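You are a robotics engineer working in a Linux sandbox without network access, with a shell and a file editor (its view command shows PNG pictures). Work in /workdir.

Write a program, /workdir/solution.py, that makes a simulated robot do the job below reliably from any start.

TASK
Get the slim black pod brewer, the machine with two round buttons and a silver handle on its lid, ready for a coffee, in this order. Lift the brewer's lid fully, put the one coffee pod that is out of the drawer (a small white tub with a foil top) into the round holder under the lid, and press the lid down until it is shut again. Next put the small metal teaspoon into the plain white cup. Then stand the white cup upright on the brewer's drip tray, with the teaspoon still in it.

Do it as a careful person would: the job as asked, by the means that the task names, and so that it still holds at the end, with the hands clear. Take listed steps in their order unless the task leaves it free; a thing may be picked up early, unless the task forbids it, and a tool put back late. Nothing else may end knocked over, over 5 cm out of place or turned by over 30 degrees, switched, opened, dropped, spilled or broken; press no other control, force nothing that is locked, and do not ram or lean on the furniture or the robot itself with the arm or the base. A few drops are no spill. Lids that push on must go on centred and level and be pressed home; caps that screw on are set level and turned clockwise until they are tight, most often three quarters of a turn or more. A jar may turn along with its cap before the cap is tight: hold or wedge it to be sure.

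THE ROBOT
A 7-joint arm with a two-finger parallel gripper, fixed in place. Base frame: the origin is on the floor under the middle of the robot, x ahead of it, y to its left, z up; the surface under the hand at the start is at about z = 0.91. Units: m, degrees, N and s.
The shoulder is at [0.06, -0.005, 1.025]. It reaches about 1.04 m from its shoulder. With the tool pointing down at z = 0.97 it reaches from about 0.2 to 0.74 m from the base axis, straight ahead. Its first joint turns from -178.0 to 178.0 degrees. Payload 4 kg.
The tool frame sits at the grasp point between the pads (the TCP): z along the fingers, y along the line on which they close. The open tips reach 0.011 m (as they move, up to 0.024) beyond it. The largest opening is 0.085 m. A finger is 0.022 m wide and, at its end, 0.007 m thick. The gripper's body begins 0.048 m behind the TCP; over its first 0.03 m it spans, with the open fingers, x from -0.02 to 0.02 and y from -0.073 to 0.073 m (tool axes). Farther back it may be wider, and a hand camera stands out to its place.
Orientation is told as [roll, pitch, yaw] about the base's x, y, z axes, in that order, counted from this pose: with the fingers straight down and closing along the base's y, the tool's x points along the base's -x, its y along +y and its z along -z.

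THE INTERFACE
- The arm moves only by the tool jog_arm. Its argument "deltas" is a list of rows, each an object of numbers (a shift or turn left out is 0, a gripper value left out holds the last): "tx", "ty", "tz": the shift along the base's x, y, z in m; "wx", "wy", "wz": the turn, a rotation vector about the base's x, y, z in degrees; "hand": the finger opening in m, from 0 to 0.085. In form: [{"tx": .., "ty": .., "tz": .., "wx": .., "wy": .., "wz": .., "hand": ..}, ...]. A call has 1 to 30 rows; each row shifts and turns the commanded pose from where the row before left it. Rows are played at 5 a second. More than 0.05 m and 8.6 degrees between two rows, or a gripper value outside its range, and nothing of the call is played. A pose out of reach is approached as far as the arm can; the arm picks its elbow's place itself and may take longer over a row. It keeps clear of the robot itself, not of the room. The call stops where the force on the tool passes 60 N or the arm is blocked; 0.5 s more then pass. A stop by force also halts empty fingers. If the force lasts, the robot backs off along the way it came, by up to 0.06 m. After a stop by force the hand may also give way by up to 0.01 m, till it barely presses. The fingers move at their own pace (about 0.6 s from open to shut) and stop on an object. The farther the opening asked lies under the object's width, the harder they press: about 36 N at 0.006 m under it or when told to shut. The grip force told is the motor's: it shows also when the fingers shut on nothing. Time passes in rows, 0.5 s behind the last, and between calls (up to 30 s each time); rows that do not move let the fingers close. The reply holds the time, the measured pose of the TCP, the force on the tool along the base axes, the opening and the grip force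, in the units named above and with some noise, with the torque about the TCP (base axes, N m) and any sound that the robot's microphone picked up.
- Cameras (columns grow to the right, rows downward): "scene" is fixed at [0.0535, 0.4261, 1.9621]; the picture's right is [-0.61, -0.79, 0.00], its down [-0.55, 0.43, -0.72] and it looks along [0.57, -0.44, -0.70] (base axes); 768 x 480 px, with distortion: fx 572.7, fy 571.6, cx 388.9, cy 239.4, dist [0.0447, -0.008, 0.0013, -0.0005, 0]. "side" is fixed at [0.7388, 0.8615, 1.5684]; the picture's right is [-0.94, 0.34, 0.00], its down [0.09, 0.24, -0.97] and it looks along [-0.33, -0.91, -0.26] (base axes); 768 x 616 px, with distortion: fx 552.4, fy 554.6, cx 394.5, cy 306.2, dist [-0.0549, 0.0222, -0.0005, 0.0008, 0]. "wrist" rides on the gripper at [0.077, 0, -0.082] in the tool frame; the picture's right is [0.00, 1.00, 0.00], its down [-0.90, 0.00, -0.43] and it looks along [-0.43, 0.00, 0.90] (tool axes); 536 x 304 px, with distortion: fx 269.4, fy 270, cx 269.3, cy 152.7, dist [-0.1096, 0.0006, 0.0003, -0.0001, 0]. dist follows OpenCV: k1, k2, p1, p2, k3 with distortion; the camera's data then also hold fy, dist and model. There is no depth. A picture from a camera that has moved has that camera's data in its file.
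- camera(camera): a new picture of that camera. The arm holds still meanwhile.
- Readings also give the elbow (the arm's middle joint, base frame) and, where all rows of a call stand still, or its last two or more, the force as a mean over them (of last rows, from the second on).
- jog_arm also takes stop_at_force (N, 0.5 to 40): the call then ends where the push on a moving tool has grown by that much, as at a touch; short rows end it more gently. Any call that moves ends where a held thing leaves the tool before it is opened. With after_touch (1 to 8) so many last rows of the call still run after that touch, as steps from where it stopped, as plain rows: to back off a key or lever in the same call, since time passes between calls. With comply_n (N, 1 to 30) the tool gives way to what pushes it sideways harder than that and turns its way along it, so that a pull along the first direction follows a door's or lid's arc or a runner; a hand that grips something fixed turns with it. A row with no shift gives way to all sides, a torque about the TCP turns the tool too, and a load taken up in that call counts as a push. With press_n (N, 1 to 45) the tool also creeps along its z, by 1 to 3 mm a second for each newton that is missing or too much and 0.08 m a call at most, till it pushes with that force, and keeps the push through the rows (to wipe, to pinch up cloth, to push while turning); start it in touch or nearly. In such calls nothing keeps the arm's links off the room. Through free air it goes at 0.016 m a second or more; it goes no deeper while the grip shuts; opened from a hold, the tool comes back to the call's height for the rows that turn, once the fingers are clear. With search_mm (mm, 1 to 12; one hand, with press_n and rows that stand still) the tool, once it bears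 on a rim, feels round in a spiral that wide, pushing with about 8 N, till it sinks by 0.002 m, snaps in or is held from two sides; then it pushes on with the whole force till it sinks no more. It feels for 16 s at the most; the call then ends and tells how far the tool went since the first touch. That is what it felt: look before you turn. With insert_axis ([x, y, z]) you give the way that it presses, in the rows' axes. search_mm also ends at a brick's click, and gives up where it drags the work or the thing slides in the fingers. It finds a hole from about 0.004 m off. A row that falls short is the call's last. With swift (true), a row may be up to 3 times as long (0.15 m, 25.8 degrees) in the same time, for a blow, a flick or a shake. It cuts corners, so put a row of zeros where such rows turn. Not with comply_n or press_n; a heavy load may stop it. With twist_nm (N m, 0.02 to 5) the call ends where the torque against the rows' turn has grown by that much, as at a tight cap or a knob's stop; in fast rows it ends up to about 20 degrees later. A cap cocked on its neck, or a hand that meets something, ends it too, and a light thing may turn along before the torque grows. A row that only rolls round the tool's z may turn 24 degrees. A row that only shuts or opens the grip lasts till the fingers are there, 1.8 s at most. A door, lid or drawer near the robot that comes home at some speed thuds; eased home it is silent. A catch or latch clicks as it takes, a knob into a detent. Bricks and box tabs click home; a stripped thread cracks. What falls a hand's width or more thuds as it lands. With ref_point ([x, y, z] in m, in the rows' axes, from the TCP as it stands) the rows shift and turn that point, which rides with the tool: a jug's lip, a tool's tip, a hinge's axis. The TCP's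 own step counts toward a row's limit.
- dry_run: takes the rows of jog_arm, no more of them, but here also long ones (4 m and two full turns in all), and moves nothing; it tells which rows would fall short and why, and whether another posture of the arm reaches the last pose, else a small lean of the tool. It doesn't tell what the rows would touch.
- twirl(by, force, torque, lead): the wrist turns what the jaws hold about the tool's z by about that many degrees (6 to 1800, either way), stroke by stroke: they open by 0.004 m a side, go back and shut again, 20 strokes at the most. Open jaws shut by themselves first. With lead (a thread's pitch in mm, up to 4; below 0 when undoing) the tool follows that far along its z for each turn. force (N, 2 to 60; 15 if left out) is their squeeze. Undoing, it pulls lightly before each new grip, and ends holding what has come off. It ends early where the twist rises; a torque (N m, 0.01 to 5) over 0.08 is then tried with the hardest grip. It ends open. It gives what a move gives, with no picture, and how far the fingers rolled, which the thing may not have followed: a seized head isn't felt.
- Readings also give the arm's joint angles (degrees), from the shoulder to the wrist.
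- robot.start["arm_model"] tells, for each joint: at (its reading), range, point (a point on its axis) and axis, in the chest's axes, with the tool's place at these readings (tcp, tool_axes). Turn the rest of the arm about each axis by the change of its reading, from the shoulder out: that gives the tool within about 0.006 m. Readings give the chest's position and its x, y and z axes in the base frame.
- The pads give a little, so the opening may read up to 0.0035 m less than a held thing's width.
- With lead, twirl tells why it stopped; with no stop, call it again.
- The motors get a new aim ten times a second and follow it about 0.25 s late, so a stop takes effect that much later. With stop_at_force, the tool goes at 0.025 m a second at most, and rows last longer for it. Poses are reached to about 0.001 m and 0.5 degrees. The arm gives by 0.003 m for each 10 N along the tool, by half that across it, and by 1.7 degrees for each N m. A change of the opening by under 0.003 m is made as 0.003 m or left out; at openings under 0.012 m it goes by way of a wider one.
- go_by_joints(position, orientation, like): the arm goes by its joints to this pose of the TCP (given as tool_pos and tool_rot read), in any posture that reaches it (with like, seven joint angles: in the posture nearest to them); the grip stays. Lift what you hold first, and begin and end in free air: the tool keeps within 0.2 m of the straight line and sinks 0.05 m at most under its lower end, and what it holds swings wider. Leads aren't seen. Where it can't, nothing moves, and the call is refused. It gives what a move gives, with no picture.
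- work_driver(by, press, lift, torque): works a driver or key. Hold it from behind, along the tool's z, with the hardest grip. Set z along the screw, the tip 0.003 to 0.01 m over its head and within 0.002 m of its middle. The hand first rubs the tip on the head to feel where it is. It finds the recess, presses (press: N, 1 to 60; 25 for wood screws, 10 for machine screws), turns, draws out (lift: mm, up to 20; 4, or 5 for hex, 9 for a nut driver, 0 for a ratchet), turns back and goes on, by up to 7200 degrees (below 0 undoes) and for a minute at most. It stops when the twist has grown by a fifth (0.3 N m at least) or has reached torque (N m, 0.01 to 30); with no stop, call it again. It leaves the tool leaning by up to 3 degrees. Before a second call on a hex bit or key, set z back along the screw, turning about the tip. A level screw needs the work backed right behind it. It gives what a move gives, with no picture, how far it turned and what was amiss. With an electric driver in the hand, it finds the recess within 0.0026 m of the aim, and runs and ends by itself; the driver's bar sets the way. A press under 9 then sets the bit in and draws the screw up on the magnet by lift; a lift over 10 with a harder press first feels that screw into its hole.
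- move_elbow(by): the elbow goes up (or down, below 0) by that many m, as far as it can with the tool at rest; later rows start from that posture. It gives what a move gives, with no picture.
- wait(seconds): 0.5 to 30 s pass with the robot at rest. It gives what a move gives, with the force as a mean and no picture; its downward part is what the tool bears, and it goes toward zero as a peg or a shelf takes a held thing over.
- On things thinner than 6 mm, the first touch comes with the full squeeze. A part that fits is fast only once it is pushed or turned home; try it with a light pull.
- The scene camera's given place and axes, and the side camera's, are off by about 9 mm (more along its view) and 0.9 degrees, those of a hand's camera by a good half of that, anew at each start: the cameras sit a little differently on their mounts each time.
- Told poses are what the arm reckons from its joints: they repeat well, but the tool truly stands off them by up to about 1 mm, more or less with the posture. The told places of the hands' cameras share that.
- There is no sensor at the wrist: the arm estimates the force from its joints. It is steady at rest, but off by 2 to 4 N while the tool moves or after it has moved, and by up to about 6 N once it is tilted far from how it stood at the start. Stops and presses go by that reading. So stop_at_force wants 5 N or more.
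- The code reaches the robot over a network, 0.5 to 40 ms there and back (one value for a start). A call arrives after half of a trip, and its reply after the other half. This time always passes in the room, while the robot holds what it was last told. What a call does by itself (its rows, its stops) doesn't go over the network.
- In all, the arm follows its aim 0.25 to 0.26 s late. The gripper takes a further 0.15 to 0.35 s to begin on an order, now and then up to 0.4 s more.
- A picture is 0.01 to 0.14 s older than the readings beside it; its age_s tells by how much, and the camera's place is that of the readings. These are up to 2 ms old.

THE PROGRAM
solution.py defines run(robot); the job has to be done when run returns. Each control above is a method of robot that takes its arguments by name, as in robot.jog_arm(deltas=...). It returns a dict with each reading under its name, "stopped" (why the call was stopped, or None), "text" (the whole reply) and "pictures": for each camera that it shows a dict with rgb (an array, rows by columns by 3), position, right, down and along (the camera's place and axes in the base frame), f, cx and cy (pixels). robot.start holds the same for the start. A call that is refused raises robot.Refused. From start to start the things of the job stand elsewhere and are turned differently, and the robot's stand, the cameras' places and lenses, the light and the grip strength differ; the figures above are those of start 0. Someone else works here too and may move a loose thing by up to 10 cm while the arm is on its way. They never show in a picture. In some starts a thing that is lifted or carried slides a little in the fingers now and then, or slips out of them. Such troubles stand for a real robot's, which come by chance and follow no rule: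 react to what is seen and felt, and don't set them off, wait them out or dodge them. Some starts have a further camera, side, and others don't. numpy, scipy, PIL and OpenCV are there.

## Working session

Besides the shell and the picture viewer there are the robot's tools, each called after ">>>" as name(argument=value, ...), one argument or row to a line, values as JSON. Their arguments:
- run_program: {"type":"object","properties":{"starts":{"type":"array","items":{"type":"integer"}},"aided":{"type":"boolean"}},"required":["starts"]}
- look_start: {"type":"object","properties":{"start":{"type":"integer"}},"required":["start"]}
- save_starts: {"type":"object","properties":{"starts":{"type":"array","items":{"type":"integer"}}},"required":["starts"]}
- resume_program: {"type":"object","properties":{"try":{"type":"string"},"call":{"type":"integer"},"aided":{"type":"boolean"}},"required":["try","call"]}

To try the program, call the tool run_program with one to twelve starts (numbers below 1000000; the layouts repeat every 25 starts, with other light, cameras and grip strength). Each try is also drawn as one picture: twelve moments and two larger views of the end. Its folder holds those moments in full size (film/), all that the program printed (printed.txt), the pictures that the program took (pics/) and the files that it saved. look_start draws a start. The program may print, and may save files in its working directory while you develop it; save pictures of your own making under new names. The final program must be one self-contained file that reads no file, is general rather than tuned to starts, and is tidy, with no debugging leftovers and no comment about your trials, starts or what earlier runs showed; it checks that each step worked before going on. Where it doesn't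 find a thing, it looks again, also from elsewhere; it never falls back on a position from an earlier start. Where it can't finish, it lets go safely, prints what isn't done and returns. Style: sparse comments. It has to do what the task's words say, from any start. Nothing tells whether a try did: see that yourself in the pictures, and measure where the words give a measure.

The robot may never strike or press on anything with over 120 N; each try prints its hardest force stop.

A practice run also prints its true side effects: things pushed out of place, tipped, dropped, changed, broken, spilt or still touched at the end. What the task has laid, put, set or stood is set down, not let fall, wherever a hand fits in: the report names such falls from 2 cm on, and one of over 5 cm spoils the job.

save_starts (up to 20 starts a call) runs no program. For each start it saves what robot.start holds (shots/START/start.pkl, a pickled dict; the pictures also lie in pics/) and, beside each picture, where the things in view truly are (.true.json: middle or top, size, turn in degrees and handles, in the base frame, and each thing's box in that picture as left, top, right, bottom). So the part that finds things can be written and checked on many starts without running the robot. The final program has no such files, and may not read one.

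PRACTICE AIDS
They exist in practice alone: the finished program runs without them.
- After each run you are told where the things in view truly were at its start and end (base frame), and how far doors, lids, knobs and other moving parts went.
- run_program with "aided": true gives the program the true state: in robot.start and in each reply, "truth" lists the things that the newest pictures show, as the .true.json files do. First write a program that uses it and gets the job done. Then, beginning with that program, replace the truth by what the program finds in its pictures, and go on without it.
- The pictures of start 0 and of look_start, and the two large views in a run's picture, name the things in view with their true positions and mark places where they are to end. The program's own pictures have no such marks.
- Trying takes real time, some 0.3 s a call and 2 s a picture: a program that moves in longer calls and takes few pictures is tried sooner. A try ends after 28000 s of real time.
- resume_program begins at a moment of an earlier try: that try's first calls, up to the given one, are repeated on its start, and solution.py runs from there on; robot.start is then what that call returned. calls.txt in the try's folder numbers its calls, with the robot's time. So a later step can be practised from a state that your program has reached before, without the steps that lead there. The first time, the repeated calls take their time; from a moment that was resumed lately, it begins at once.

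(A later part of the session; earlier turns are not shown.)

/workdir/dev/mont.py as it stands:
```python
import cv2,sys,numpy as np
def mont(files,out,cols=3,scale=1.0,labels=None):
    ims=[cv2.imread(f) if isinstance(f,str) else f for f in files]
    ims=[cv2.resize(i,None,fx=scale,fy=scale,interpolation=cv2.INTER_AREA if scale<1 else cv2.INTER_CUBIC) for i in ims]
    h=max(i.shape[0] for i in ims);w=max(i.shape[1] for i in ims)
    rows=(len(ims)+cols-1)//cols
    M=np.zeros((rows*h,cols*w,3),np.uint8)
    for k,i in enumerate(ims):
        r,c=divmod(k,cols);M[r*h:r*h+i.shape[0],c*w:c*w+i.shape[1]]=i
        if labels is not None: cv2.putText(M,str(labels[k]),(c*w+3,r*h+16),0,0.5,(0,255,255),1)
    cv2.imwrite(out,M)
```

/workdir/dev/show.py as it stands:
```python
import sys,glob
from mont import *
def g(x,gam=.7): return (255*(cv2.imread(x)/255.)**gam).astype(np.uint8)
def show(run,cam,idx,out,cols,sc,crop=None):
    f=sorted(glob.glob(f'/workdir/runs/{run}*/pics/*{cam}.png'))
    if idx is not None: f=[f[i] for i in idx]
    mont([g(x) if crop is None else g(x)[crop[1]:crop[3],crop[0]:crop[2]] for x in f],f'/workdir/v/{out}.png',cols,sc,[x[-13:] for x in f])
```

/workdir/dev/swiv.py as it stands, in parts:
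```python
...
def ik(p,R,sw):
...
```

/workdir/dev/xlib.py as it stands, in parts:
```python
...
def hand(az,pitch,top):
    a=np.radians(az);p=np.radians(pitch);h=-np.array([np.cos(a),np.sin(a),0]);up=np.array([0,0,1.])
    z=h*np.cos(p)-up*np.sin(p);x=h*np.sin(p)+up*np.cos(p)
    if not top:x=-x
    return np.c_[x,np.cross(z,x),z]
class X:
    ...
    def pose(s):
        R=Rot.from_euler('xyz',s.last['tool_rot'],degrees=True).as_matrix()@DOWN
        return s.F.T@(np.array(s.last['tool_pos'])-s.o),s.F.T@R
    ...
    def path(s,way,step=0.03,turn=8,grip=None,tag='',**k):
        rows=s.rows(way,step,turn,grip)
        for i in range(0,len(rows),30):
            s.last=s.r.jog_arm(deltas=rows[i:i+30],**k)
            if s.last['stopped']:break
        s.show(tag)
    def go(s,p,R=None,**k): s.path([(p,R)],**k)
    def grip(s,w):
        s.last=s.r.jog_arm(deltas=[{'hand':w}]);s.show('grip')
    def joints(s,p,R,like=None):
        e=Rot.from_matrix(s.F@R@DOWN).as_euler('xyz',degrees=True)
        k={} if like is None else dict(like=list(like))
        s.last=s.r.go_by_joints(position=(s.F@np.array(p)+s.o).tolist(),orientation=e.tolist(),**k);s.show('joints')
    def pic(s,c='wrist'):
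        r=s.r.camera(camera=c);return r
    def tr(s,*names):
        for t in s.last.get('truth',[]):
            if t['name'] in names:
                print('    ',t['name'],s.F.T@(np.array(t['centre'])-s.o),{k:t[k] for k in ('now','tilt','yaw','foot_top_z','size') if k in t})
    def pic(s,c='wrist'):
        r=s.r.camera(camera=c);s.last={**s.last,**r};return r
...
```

```bash
cd /workdir; grep -v 'pod brewer \[ 0.0004 -0.0002' runs/007_start1/printed.txt | head -30| cut -c1-150; tail -3 runs/007_start1/calls.txt; cd dev; python3 -c "
from show import *
show('007','wrist',range(-6,0),'a',3,1.0)
show('007','side',range(-4,0),'b',4,1.3,(230,40,570,400))
a=cv2.imread('../v/a.png');b=cv2.imread('../v/b.png');w=min(a.shape[1],b.shape[1]);cv2.imwrite('../v/a.png',np.vstack([a[:,:w],b[:,:w]]))
"
```

```text
 t 44.8 p [0.1305 0.1002 1.419 ] z [-0.7  -0.7  -0.17] F [ 0.7 -0.1 -2.3] M [-0.21  0.24  0.22] w 0.0 24.0 q [59.1, -27.2, 4.9, 103.7, 71.7, 58.5, -67
 t 47.2 p [0.0307 0.0897 1.4406] z [-0.09 -0.99 -0.09] F [1.2 0.9 0.3] M [ 0.11 -0.2   0.17] w 0.0 23.5 q [102.8, -58.8, 35.2, 90.2, 55.6, 50.1, -8.7]
 t 49.2 p [0.0209 0.0182 1.4381] z [-0.09 -0.99 -0.09] F [ 1.2  0.4 -0.4] M [-0.06  0.03  0.11] w 0.0 23.4 q [110.7, -55.5, 43.6, 87.4, 59.6, 44.4, -1
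     brewer lid [ 0.0216 -0.0002  1.342 ] {'now': 80.0}
70 t 50.4 p [0.058  0.0177 1.4252] z [-0.09 -0.99 -0.08] F [ 1.1  0.2 -1. ] M [-0.06 -0.07  0.13] w 0.0 23.8 q [106.5, -53.3, 43.3, 94.7, 61.0, 38.8, 
     brewer lid [ 0.0329 -0.0002  1.335 ] {'now': 66.9}
60 t 51.5 p [0.08   0.0177 1.4118] z [-0.09 -0.99 -0.09] F [ 1.1  1.9 -0.4] M [-0.17 -0.08  0.1 ] w 0.0 24.0 q [103.8, -51.7, 43.1, 99.1, 61.8, 35.8, 
     brewer lid [ 0.04   -0.0002  1.328 ] {'now': 57.3}
50 t 52.4 p [0.1001 0.0178 1.3929] z [-0.09 -0.99 -0.09] F [ 0.4 -0.6 -0.2] M [0.02 0.02 0.19] w 0.0 24.0 q [100.9, -50.7, 43.0, 104.5, 64.6, 31.8, -2
     brewer lid [ 0.047  -0.0002  1.318 ] {'now': 46.6}
40 t 53.3 p [0.1161 0.0182 1.3725] z [-0.09 -0.99 -0.09] F [ 0.2  0.6 -1. ] M [-0.01 -0.13  0.29] w 0.0 23.8 q [97.4, -49.1, 43.6, 109.6, 67.1, 26.6, 
     brewer lid [ 0.0513 -0.0002  1.309 ] {'now': 37.0}
30 t 55.0 p [0.129  0.0173 1.3493] z [-0.09 -0.99 -0.08] F [-0.1 -0.1 -1.3] M [-0.15 -0.09  0.3 ] w 0.0 24.5 q [93.8, -47.3, 45.0, 114.8, 72.2, 20.2, 
     brewer lid [ 0.0541 -0.0002  1.299 ] {'now': 26.4}
 t 56.1 p [0.1286 0.0173 1.3794] z [-0.09 -0.99 -0.08] F [-0.4  1.6 -1.1] M [-0.01 -0.11  0.22] w 0.0 24.2 q [96.6, -47.8, 42.2, 109.7, 67.4, 26.4, -3
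     brewer lid [ 0.0541 -0.0002  1.299 ] {'now': 26.4}
 t 60.0 p [0.1198 0.0054 1.404 ] z [-0.91 -0.24 -0.35] F [0.5 0.4 0.8] M [0.02 0.06 0.46] w 0.0 23.9 q [60.8, 6.9, 8.0, 70.5, 67.9, 88.3, -75.8] stop 
40 t 61.0 p [0.1366 0.0048 1.3836] z [-0.91 -0.25 -0.34] F [0.4 1.3 0.8] M [ 0.13 -0.12  0.53] w 0.0 23.9 q [62.5, 6.5, 6.8, 74.8, 68.7, 89.0, -80.2] 
     brewer lid [ 0.0541 -0.0002  1.299 ] {'now': 26.4}
30 t 62.0 p [0.1466 0.005  1.363 ] z [-0.91 -0.25 -0.34] F [-0.3  0.4  0.7] M [ 0.1  -0.13  0.43] w 0.0 23.9 q [63.4, 6.4, 5.9, 78.8, 69.2, 89.3, -84.
     brewer lid [ 0.0541 -0.0002  1.299 ] {'now': 26.4}
20 t 62.9 p [0.1543 0.0047 1.3373] z [-0.91 -0.24 -0.34] F [ 0.4 -0.9  1.3] M [ 0.17 -0.08  0.24] w 0.0 23.7 q [64.0, 6.9, 5.2, 83.1, 69.5, 89.2, -89.
     brewer lid [ 0.0541 -0.0002  1.291 ] {'now': 19.4}
10 t 63.8 p [0.158  0.0047 1.3119] z [-0.91 -0.24 -0.34] F [1.1 0.  0.4] M [-0.11  0.06  0.28] w 0.0 23.8 q [64.2, 7.1, 4.7, 87.4, 69.7, 88.1, -94.1] 
     brewer lid [ 0.0541 -0.0002  1.281 ] {'now': 9.4}
 t 66.6 p [0.1555 0.005  1.2883] z [-0.91 -0.25 -0.34] F [0.8 0.2 2.1] M [ 0.13 -0.05  0.42] w 0.0 21.2 q [63.6, 7.0, 4.5, 91.7, 69.7, 85.8, -97.9] st
     brewer lid [0.052  0.0005 1.272 ] {'now': -0.0}
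time_s: 66.6
tool_pos: [0.4946, 0.17, 1.2883]
tool_rot: [-0.7, 69.9, 149.6]
70 67.9 s jog_arm
71 68.9 s jog_arm
72 68.9 s camera
```

View /workdir/v/a.png

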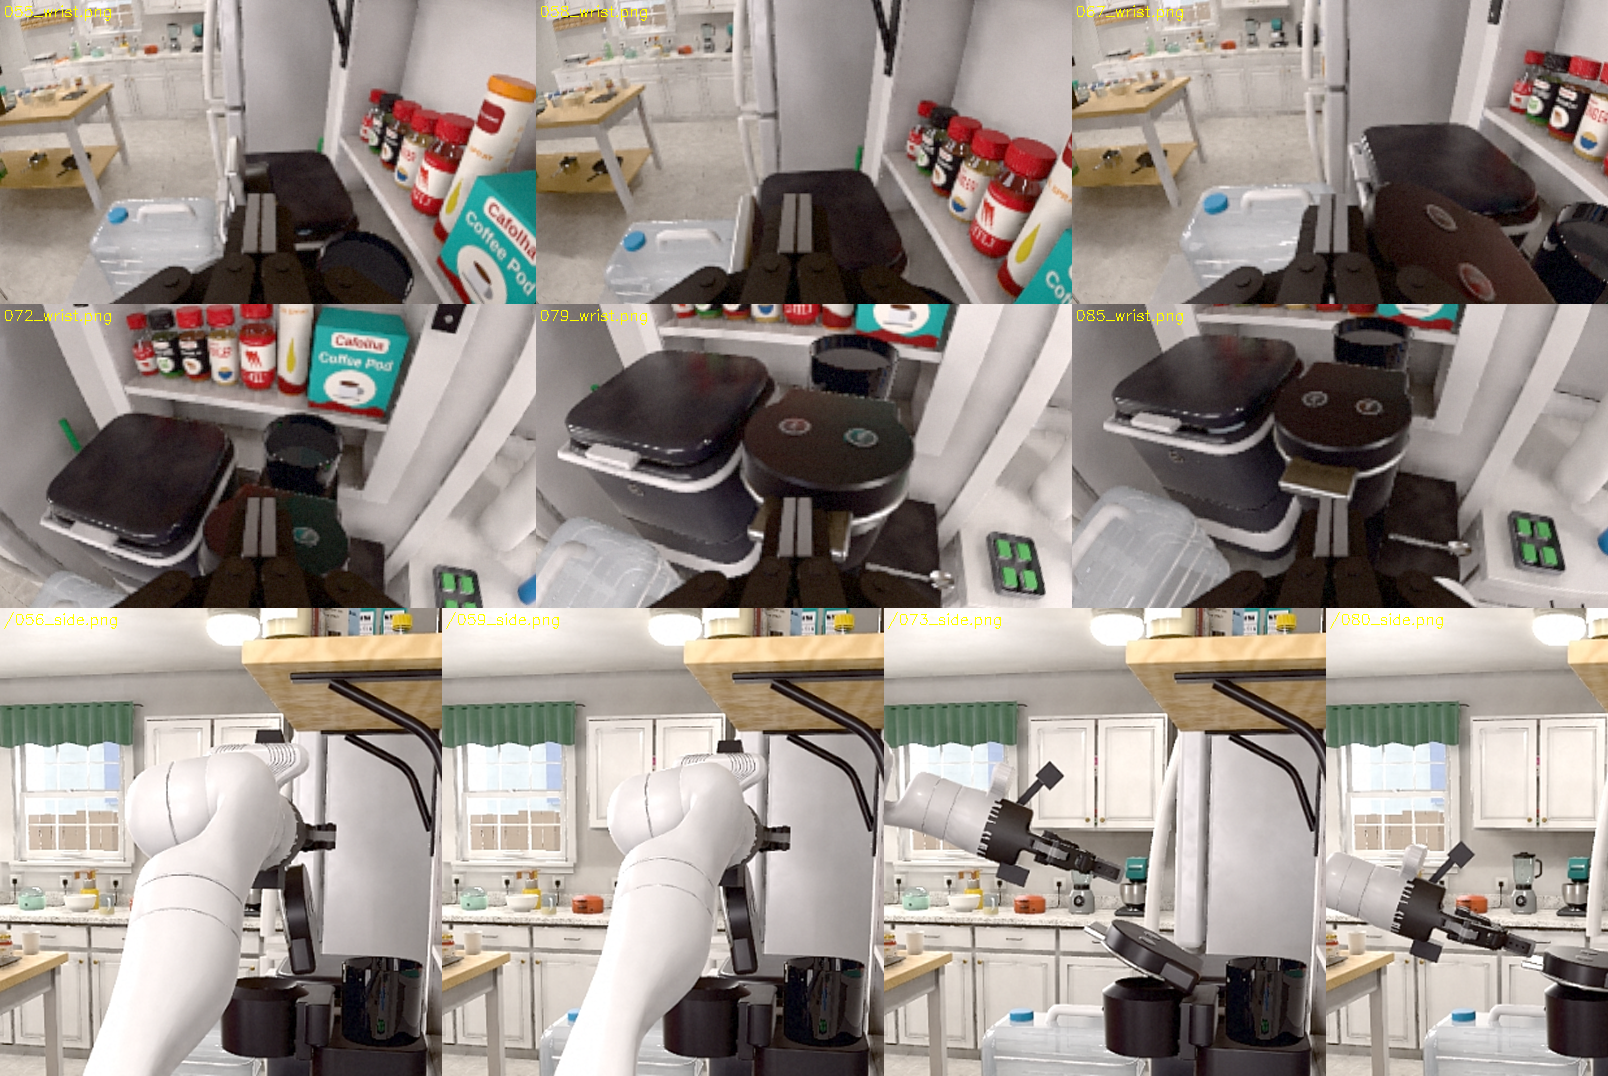

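```bash
cd /workdir/dev; sed -n '/^S=np/,/return np.degrees/p' swiv.py >> xlib.py; cat >> xlib.py <<'E'
def J(x,p,R,sw=0):
    q,E=ik(x.F@np.array(p)+x.o,x.F@R,np.radians(sw));print('want',q.round(1))
    x.joints(p,R,q.tolist())
E
cat > e5.py <<'E'
def run(robot):
    x=X(robot,1)
    x.grip(0.085)
    J(x,[.12,.17,1.25],hand(60,85,0));print(x.last['text'])
    x.pic()
    H=hand(90,73,0)
    J(x,[.015,.13,1.12],H)
    x.pic();x.grip(0.03);x.pic()
    c=np.array([.015,.0975,1.005])
    g=c-0.023*H[:,2]-0.008*H[:,0]
    x.go(g+[0,0,.012],H,step=0.02)
    x.pic();x.pic('side');x.pic('scene')
    x.go(g-[0,0,.008],H,step=0.003,stop_at_force=6)
    x.go(x.pose()[0]+[0,0,.001],H)
    x.grip(0);x.tr('teaspoon')
    x.pic()
    x.go(x.pose()[0]+[0,0,.02],H,step=0.01);x.tr('teaspoon')
    x.pic();x.pic('side')
    x.go([.03,.12,1.16],H);x.tr('teaspoon')
    I=hand(90,10,0)
    x.go([.08,.14,1.24],hand(90,40,0));x.tr('teaspoon')
    x.go([.145,.135,1.22],I);x.tr('teaspoon')
    x.pic();x.pic('side');x.pic('scene')
    x.go([.145,.135-.034+.022,1.125],I,step=0.015);x.tr('teaspoon','coffee cup')
    x.pic();x.pic('side');x.pic('scene')
    x.grip(0.025);x.tr('teaspoon','coffee cup')
    x.pic()
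    x.go([.145,.17,1.15],I);x.tr('teaspoon','coffee cup')
    x.go([.145,.19,1.22],hand(90,60,0),grip=0.085)
    x.pic()
    C=hand(10,5,1)
    J(x,[.21,.15,1.17],hand(10,20,1))
    x.pic()
    g=np.array([.145,.135,1.075])-0.003*C[:,2]
    x.go(g-0.07*C[:,2],C)
    x.pic();x.pic('side')
    x.go(g,C,step=0.015)
    x.pic();x.tr('teaspoon','coffee cup')
    for w in (0.072,0.068,0.064):
        x.grip(w);x.tr('coffee cup')
        if x.last['grasp_force']>10:break
    x.go(g+[0,0,.025],C,step=0.01);x.tr('teaspoon','coffee cup')
    x.pic()
    t=np.array([.068,0,1.075+.017])-0.003*C[:,2]
    x.path([([.16,.03,1.10],C),(t+[0,0,.008],C)],step=0.02);x.tr('teaspoon','coffee cup')
    x.pic();x.pic('side')
    x.go(t-[0,0,.01],C,step=0.003,stop_at_force=5);x.tr('teaspoon','coffee cup','pod brewer')
    x.grip(0.085);x.tr('teaspoon','coffee cup')
    x.go(t-0.1*C[:,2],C,step=0.02);x.tr('teaspoon','coffee cup','pod brewer')
    x.pic();x.pic('side')
E
cat xlib.py e5.py > ../solution.py
```

```text
(no output)
```

>>> resume_program(
  try="007_start1",
  call=71,
  aided=true,
)

```text
start 1: the program ran to its end; ended at 118 s after 52 calls; force stops 0; side effects: none; picture: runs/008_start1/film.png
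truly, at the start (base frame, m): brewer lid middle [0.571, 0.1, 1.272], turned to 0.0 degrees (shut 0.0, open 80.0); dark roast pod middle [0.544, 0.127, 1.043], turned 135.0 degrees; teaspoon middle [0.502, -0.021, 1.007], turned 135.0 degrees; coffee cup middle [0.41, 0.071, 1.053], turned 135.0 degrees; brewer's drip tray top [0.56, 0.112, 1.022], turned 135.0 degrees; pod brewer middle [0.608, 0.064, 1.131], turned -135.0 degrees; dishwasher tablet middle [0.397, -0.225, 0.922], turned 135.0 degrees; pod stand middle [0.536, 0.048, 0.962], turned -135.0 degrees; dishwasher tablet middle [0.44, -0.267, 0.922], turned 135.0 degrees; tablet tray middle [0.403, -0.262, 0.922], turned 135.0 degrees; brewer tank middle [0.663, 0.008, 1.25], turned -135.0 degrees; dishwasher tablet middle [0.366, -0.256, 0.922], turned 135.0 degrees; dishwasher tablet middle [0.409, -0.298, 0.922], turned 135.0 degrees; large cup button middle [0.543, 0.098, 1.286], slid to -0.0 (shut 0.0, open 0.002); pod drawer middle [0.493, 0.09, 0.939], slid to 0.0 (shut 0.0, open 0.25); coffee pod box middle [0.727, -0.122, 1.332], turned -135.0 degrees
truly, at the end (base frame, m): brewer lid middle [0.571, 0.1, 1.272], turned to -0.0 degrees (shut 0.0, open 80.0); brewer top [0.562, 0.11, 1.207], turned -135.0 degrees; teaspoon middle [0.573, 0.126, 1.088], turned 136.0 degrees; coffee cup middle [0.56, 0.112, 1.069], turned 136.0 degrees; brewer's drip tray top [0.56, 0.112, 1.022], turned 135.0 degrees; pod drawer middle [0.493, 0.09, 0.939], slid to 0.0 (shut 0.0, open 0.25); pod stand middle [0.536, 0.048, 0.962], turned -135.0 degrees; pod brewer middle [0.608, 0.064, 1.131], turned -135.0 degrees; large cup button middle [0.543, 0.098, 1.286], slid to -0.0 (shut 0.0, open 0.002); small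 cup button middle [0.574, 0.129, 1.286], slid to -0.0 (shut 0.0, open 0.002); ice button middle [0.702, 0.267, 1.18], slid to -0.0 (shut 0.0, open 0.002); white cloth middle [0.431, 0.353, 0.921], its own corners [[0.406, 0.457, 0.921], [0.406, 0.456, 0.923], [0.516, 0.292, 0.923], [0.518, 0.293, 0.921]], 58% lying open; brewer tank middle [0.663, 0.008, 1.25], turned -135.0 degrees; sealed water jug middle [0.613, 0.419, 1.047], turned -135.0 degrees; ice maker middle [0.778, 0.191, 1.072], turned -135.0 degrees; ice maker lid middle [0.776, 0.193, 1.241], turned to -0.0 degrees (shut 0.0, open 85.0)
truly, parts that move: brewer lid turns from 0 (shut) to 80 (open) degrees: 0 at the start, 0 to 80 on the way, -0 at the end; large cup button slides from 0 (shut) to 2 (open) mm: -0 at the start, -0 to -0 on the way, -0 at the end; pod drawer slides from 0 (shut) to 250 (open) mm: 0 at the start, 0 to 0 on the way, 0 at the end; small cup button slides from 0 (shut) to 2 (open) mm: -0 at the start, -0 to -0 on the way, -0 at the end; ice button slides from 0 (shut) to 2 (open) mm: -0 at the start, -0 to -0 on the way, -0 at the end; ice maker lid turns from 0 (shut) to 85 (open) degrees: -0 at the start, -0 to -0 on the way, -0 at the end
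1003] z [-0.98 -0.17 -0.09] F [ 1.3  0.4 -0.5] M [ 0.04 -0.05  0.44] w 0.073 18.1 q [74.6, 20.6, 7.2, 137.6, 75.4, 87.9, -158.1] stop None {}
     teaspoon [0.1446 0.1158 1.097 ] {'tilt': 67, 'yaw': 134.0, 'foot_top_z': [1.034, 1.16], 'size': [0.018, 0.135, 0.005]}
     coffee cup [0.1439 0.1348 1.078 ] {'tilt': 0, 'yaw': 135.0, 'foot_top_z': [1.03, 1.126], 'size': [0.076, 0.074, 0.095]}
 t 112.7 p [ 0.0712 -0.0013  1.1012] z [-0.98 -0.17 -0.09] F [ 1.1  0.4 -0.7] M [0.13 0.08 0.47] w 0.073 18.5 q [59.1, 29.6, 12.9, 117.0, 89.3, 76.4, -146.2] stop None {}
     teaspoon [ 0.0682 -0.02    1.098 ] {'tilt': 67, 'yaw': 134.0, 'foot_top_z': [1.035, 1.161], 'size': [0.018, 0.135, 0.005]}
     coffee cup [ 0.0682 -0.0016  1.079 ] {'tilt': 1, 'yaw': 135.0, 'foot_top_z': [1.03, 1.127], 'size': [0.076, 0.074, 0.095]}
 t 114.4 p [0.0713 0.0002 1.0913] z [-0.98 -0.17 -0.09] F [ 1.7 -0.3  0.6] M [ 0.16 -0.03  0.35] w 0.073 18.4 q [59.0, 30.8, 12.7, 117.7, 89.6, 76.4, -148.0] stop stopped in row 6: the force on the tool changed by as much as was asked; the commanded pose now lies on the row's line, as far along as the tool got {}
     teaspoon [ 0.0682 -0.02    1.088 ] {'tilt': 67, 'yaw': 134.0, 'foot_top_z': [1.025, 1.151], 'size': [0.018, 0.135, 0.005]}
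     coffee cup [ 0.0682 -0.0002  1.069 ] {'tilt': 1, 'yaw': 135.0, 'foot_top_z': [1.021, 1.117], 'size': [0.076, 0.074, 0.095]}
     pod brewer [ 0.0004 -0.0002  1.131 ] {'tilt': 0, 'yaw': -135.0, 'foot_top_z': [1.005, 1.257], 'size': [0.115, 0.265, 0.252]}
grip t 115.5 p [0.0713 0.0002 1.0911] z [-0.98 -0.17 -0.08] F [1.6 0.  0. ] M [0.16 0.02 0.49] w 0.0851 0.1 q [59.1, 31.2, 12.8, 117.8, 89.8, 76.7, -148.4] stop None {}
     teaspoon [ 0.0689 -0.0193  1.088 ] {'tilt': 66, 'yaw': 136.0, 'foot_top_z': [1.025, 1.151], 'size': [0.018, 0.135, 0.005]}
     coffee cup [ 0.0682 -0.0002  1.069 ] {'tilt': 0, 'yaw': 136.0, 'foot_top_z': [1.021, 1.116], 'size': [0.076, 0.074, 0.095]}
 t 117.8 p [0.1679 0.0186 1.1015] z [-0.98 -0.17 -0.09] F [ 1.   0.3 -0.8] M [0.23 0.06 0.57] w 0.0851 0.1 q [70.0, 29.5, 7.5, 116.8, 78.1, 87.2, -145.9] stop None {}
     teaspoon [ 0.0689 -0.0193  1.088 ] {'tilt': 66, 'yaw': 136.0, 'foot_top_z': [1.025, 1.151], 'size': [0.018, 0.135, 0.005]}
     coffee cup [ 0.0682 -0.0002  1.069 ] {'tilt': 0, 'yaw': 136.0, 'foot_top_z': [1.021, 1.116], 'size': [0.076, 0.074, 0.095]}
     pod brewer [ 0.0004 -0.0002  1.131 ] {'tilt': 0, 'yaw': -135.0, 'foot_top_z': [1.005, 1.257], 'size': [0.115, 0.265, 0.252]}
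```

```bash
cd /workdir; grep -E '^( t|want|joints |grip t|     tea|     cof|heard|went|by)' runs/008_start1/printed.txt | head -44| sed -e "s/, 'size.*//; s/M \[[^]]*\]//; s/stop stopped.*/STOP/; s/stop None {}//"| cut -c1-170; cd dev; python3 -c "
from show import *
show('008','wrist',range(-15,0),'a',4,0.85)
show('008','side',range(-7,0),'b',4,1.1,(200,270,600,600))
"
```

```text
grip t 70.2 p [0.1989 0.0299 1.3093] z [-0.91 -0.24 -0.35] F [ 1.  -0.8  0.4]  w 0.0848 0.1 q [68.1, 5.9, 0.8, 88.7, 68.9, 95.6, -96.8] 
want [   3.8    3.3   -0.    65.5   -1.   106.2 -169.2]
joints t 74.7 p [0.1197 0.1701 1.2509] z [-0.04 -0.08 -1.  ] F [ 0.1 -0.1 -0.1]  w 0.0851 0.1 q [7.3, 3.2, 4.5, 65.4, -1.7, 106.4, -168.4] 
want [ -12.1   10.5    0.    83.6  -14.6   76.9 -120.7]
joints t 77.8 p [0.0153 0.1296 1.1205] z [-0.   -0.29 -0.96] F [1.2 0.4 1.6]  w 0.0851 0.1 q [-10.5, 10.3, 2.2, 83.7, -15.1, 76.9, -120.4] 
grip t 79.2 p [0.015  0.1298 1.1203] z [-0.   -0.29 -0.96] F [0.6 0.2 1.1]  w 0.0301 0.0 q [-10.6, 10.4, 2.2, 83.7, -15.2, 76.9, -119.9] 
 t 80.7 p [0.0154 0.0966 1.0416] z [ 0.   -0.29 -0.96] F [ 0.3 -0.1  1.2]  w 0.0294 0.1 q [-7.6, 14.9, 1.1, 92.5, -15.7, 63.2, -120.3] 
 t 82.6 p [0.0147 0.0963 1.0307] z [-0.   -0.29 -0.96] F [ 1.  -0.6  0.8]  w 0.0301 0.1 q [-7.4, 15.5, 1.2, 93.7, -15.9, 61.4, -119.9] STOP
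 t 83.3 p [0.0146 0.0968 1.0317] z [-0.   -0.29 -0.96] F [ 0.8 -0.6 -0.2]  w 0.0301 0.1 q [-7.4, 15.4, 1.2, 93.7, -15.8, 61.5, -120.0] 
grip t 84.6 p [0.0146 0.0967 1.0317] z [ 0.01 -0.29 -0.96] F [ 0.7 -0.4  0. ]  w 0.0099 30.8 q [-7.7, 15.7, 1.2, 93.3, -16.1, 62.0, -119.8] 
     teaspoon [0.0152 0.1348 1.008 ] {'tilt': 0, 'yaw': 134.0, 'foot_top_z': [1.005, 1.01]
 t 85.8 p [0.0154 0.0966 1.0518] z [-0.   -0.29 -0.96] F [ 1.3 -0.1 -1.4]  w 0.0099 30.5 q [-7.2, 14.5, 1.5, 91.1, -15.4, 64.8, -121.0] 
     teaspoon [0.0152 0.1348 1.027 ] {'tilt': 1, 'yaw': 134.0, 'foot_top_z': [1.025, 1.03]
 t 87.9 p [0.0297 0.1202 1.1584] z [-0.   -0.29 -0.96] F [-0.1 -0.9  0. ]  w 0.0099 30.7 q [-7.6, 9.4, 2.8, 78.0, -14.5, 82.9, -124.1] 
     teaspoon [0.0301 0.1582 1.134 ] {'tilt': 0, 'yaw': 134.0, 'foot_top_z': [1.132, 1.137]
 t 90.3 p [0.0798 0.1401 1.2411] z [-0.   -0.76 -0.65] F [ 0.1 -0.4 -1.6]  w 0.0099 31.1 q [-19.0, -6.8, 12.1, 97.1, -47.6, 79.0, -98.9] 
     teaspoon [0.0803 0.1589 1.2   ] {'tilt': 33, 'yaw': 134.0, 'foot_top_z': [1.161, 1.239]
 t 91.6 p [0.1452 0.1356 1.2203] z [-0.   -0.98 -0.18] F [ 0.5 -1.9 -0.6]  w 0.0099 31.1 q [-19.7, -11.2, 23.0, 131.9, -78.9, 80.3, -59.5] 
     teaspoon [0.1446 0.1313 1.175 ] {'tilt': 63, 'yaw': 134.0, 'foot_top_z': [1.114, 1.237]
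 t 93.6 p [0.1444 0.1223 1.1243] z [ 0.   -0.98 -0.18] F [ 1.3  0.7 -0.1]  w 0.0099 31.0 q [-20.2, 3.9, 25.1, 144.2, -85.0, 83.2, -32.5] 
     teaspoon [0.1446 0.1186 1.08  ] {'tilt': 63, 'yaw': 135.0, 'foot_top_z': [1.018, 1.141]
     coffee cup [0.1453 0.1348 1.053 ] {'tilt': 0, 'yaw': 135.0, 'foot_top_z': [1.005, 1.1]
grip t 94.8 p [0.1455 0.1221 1.1243] z [ 0.   -0.98 -0.18] F [ 0.8  0.8 -0.3]  w 0.025 0.0 q [-20.2, 3.8, 25.1, 144.3, -85.0, 83.0, -32.6] 
     teaspoon [0.1453 0.115  1.072 ] {'tilt': 66, 'yaw': 135.0, 'foot_top_z': [1.009, 1.135]
     coffee cup [0.1446 0.1341 1.053 ] {'tilt': 0, 'yaw': 135.0, 'foot_top_z': [1.005, 1.1]
 t 95.7 p [0.1446 0.1705 1.1499] z [-0.01 -0.99 -0.17] F [-0.7 -0.7 -1.3]  w 0.025 0.0 q [-26.9, -0.8, 30.9, 141.3, -73.9, 89.8, -38.5] 
     teaspoon [0.1453 0.115  1.072 ] {'tilt': 66, 'yaw': 135.0, 'foot_top_z': [1.009, 1.135]
     coffee cup [0.1446 0.1341 1.053 ] {'tilt': 0, 'yaw': 135.0, 'foot_top_z': [1.005, 1.1]
 t 97.8 p [0.1447 0.1901 1.2197] z [ 0.   -0.5  -0.87] F [ 0.4 -0.1 -0.3]  w 0.0851 0.1 q [-31.3, -12.7, -6.6, 93.0, -29.6, 88.6, -112.7] 
want [  78.5    1.9   -0.   120.8   60.3   97.6 -128.9]
joints t 103.5 p [0.2107 0.1508 1.17  ] z [-0.93 -0.16 -0.34] F [-0.   0.7  0. ]  w 0.0851 0.0 q [73.1, 2.1, -5.5, 120.4, 60.3, 97.9, -128.9] 
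 t 104.6 p [0.2164 0.1479 1.0819] z [-0.98 -0.18 -0.08] F [1.5 0.5 0.2]  w 0.0851 0.0 q [84.6, 25.8, 2.8, 134.4, 62.8, 93.2, -161.9] 
 t 106.2 p [0.1478 0.1349 1.075 ] z [-0.98 -0.17 -0.09] F [ 1.6  0.7 -0.5]  w 0.0851 0.0 q [74.4, 25.6, 7.3, 138.4, 75.1, 85.9, -163.1] 
     teaspoon [0.1453 0.115  1.072 ] {'tilt': 66, 'yaw': 135.0, 'foot_top_z': [1.009, 1.135]
     coffee cup [0.1446 0.1341 1.053 ] {'tilt': 0, 'yaw': 135.0, 'foot_top_z': [1.005, 1.1]
grip t 107.1 p [0.1477 0.135  1.0751] z [-0.98 -0.17 -0.09] F [ 1.3  0.8 -0.4]  w 0.073 1.4 q [74.4, 25.6, 7.3, 138.4, 75.1, 85.9, -163.1] 
     coffee cup [0.1446 0.1341 1.053 ] {'tilt': 0, 'yaw': 135.0, 'foot_top_z': [1.005, 1.1]
grip t 108.0 p [0.1479 0.135  1.0751] z [-0.98 -0.17 -0.09] F [ 1.8  0.7 -0.1]  w 0.073 18.8 q [74.4, 25.6, 7.3, 138.4, 75.0, 85.9, -163.1] 
     coffee cup [0.1446 0.1341 1.053 ] {'tilt': 0, 'yaw': 135.0, 'foot_top_z': [1.005, 1.1]
 t 109.2 p [0.1476 0.1354 1.1003] z [-0.98 -0.17 -0.09] F [ 1.3  0.4 -0.5]  w 0.073 18.1 q [74.6, 20.6, 7.2, 137.6, 75.4, 87.9, -158.1] 
     teaspoon [0.1446 0.1158 1.097 ] {'tilt': 67, 'yaw': 134.0, 'foot_top_z': [1.034, 1.16]
     coffee cup [0.1439 0.1348 1.078 ] {'tilt': 0, 'yaw': 135.0, 'foot_top_z': [1.03, 1.126]
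 t 112.7 p [ 0.0712 -0.0013  1.1012] z [-0.98 -0.17 -0.09] F [ 1.1  0.4 -0.7]  w 0.073 18.5 q [59.1, 29.6, 12.9, 117.0, 89.3, 76.4, -146.2] 
     teaspoon [ 0.0682 -0.02    1.098 ] {'tilt': 67, 'yaw': 134.0, 'foot_top_z': [1.035, 1.161]
```

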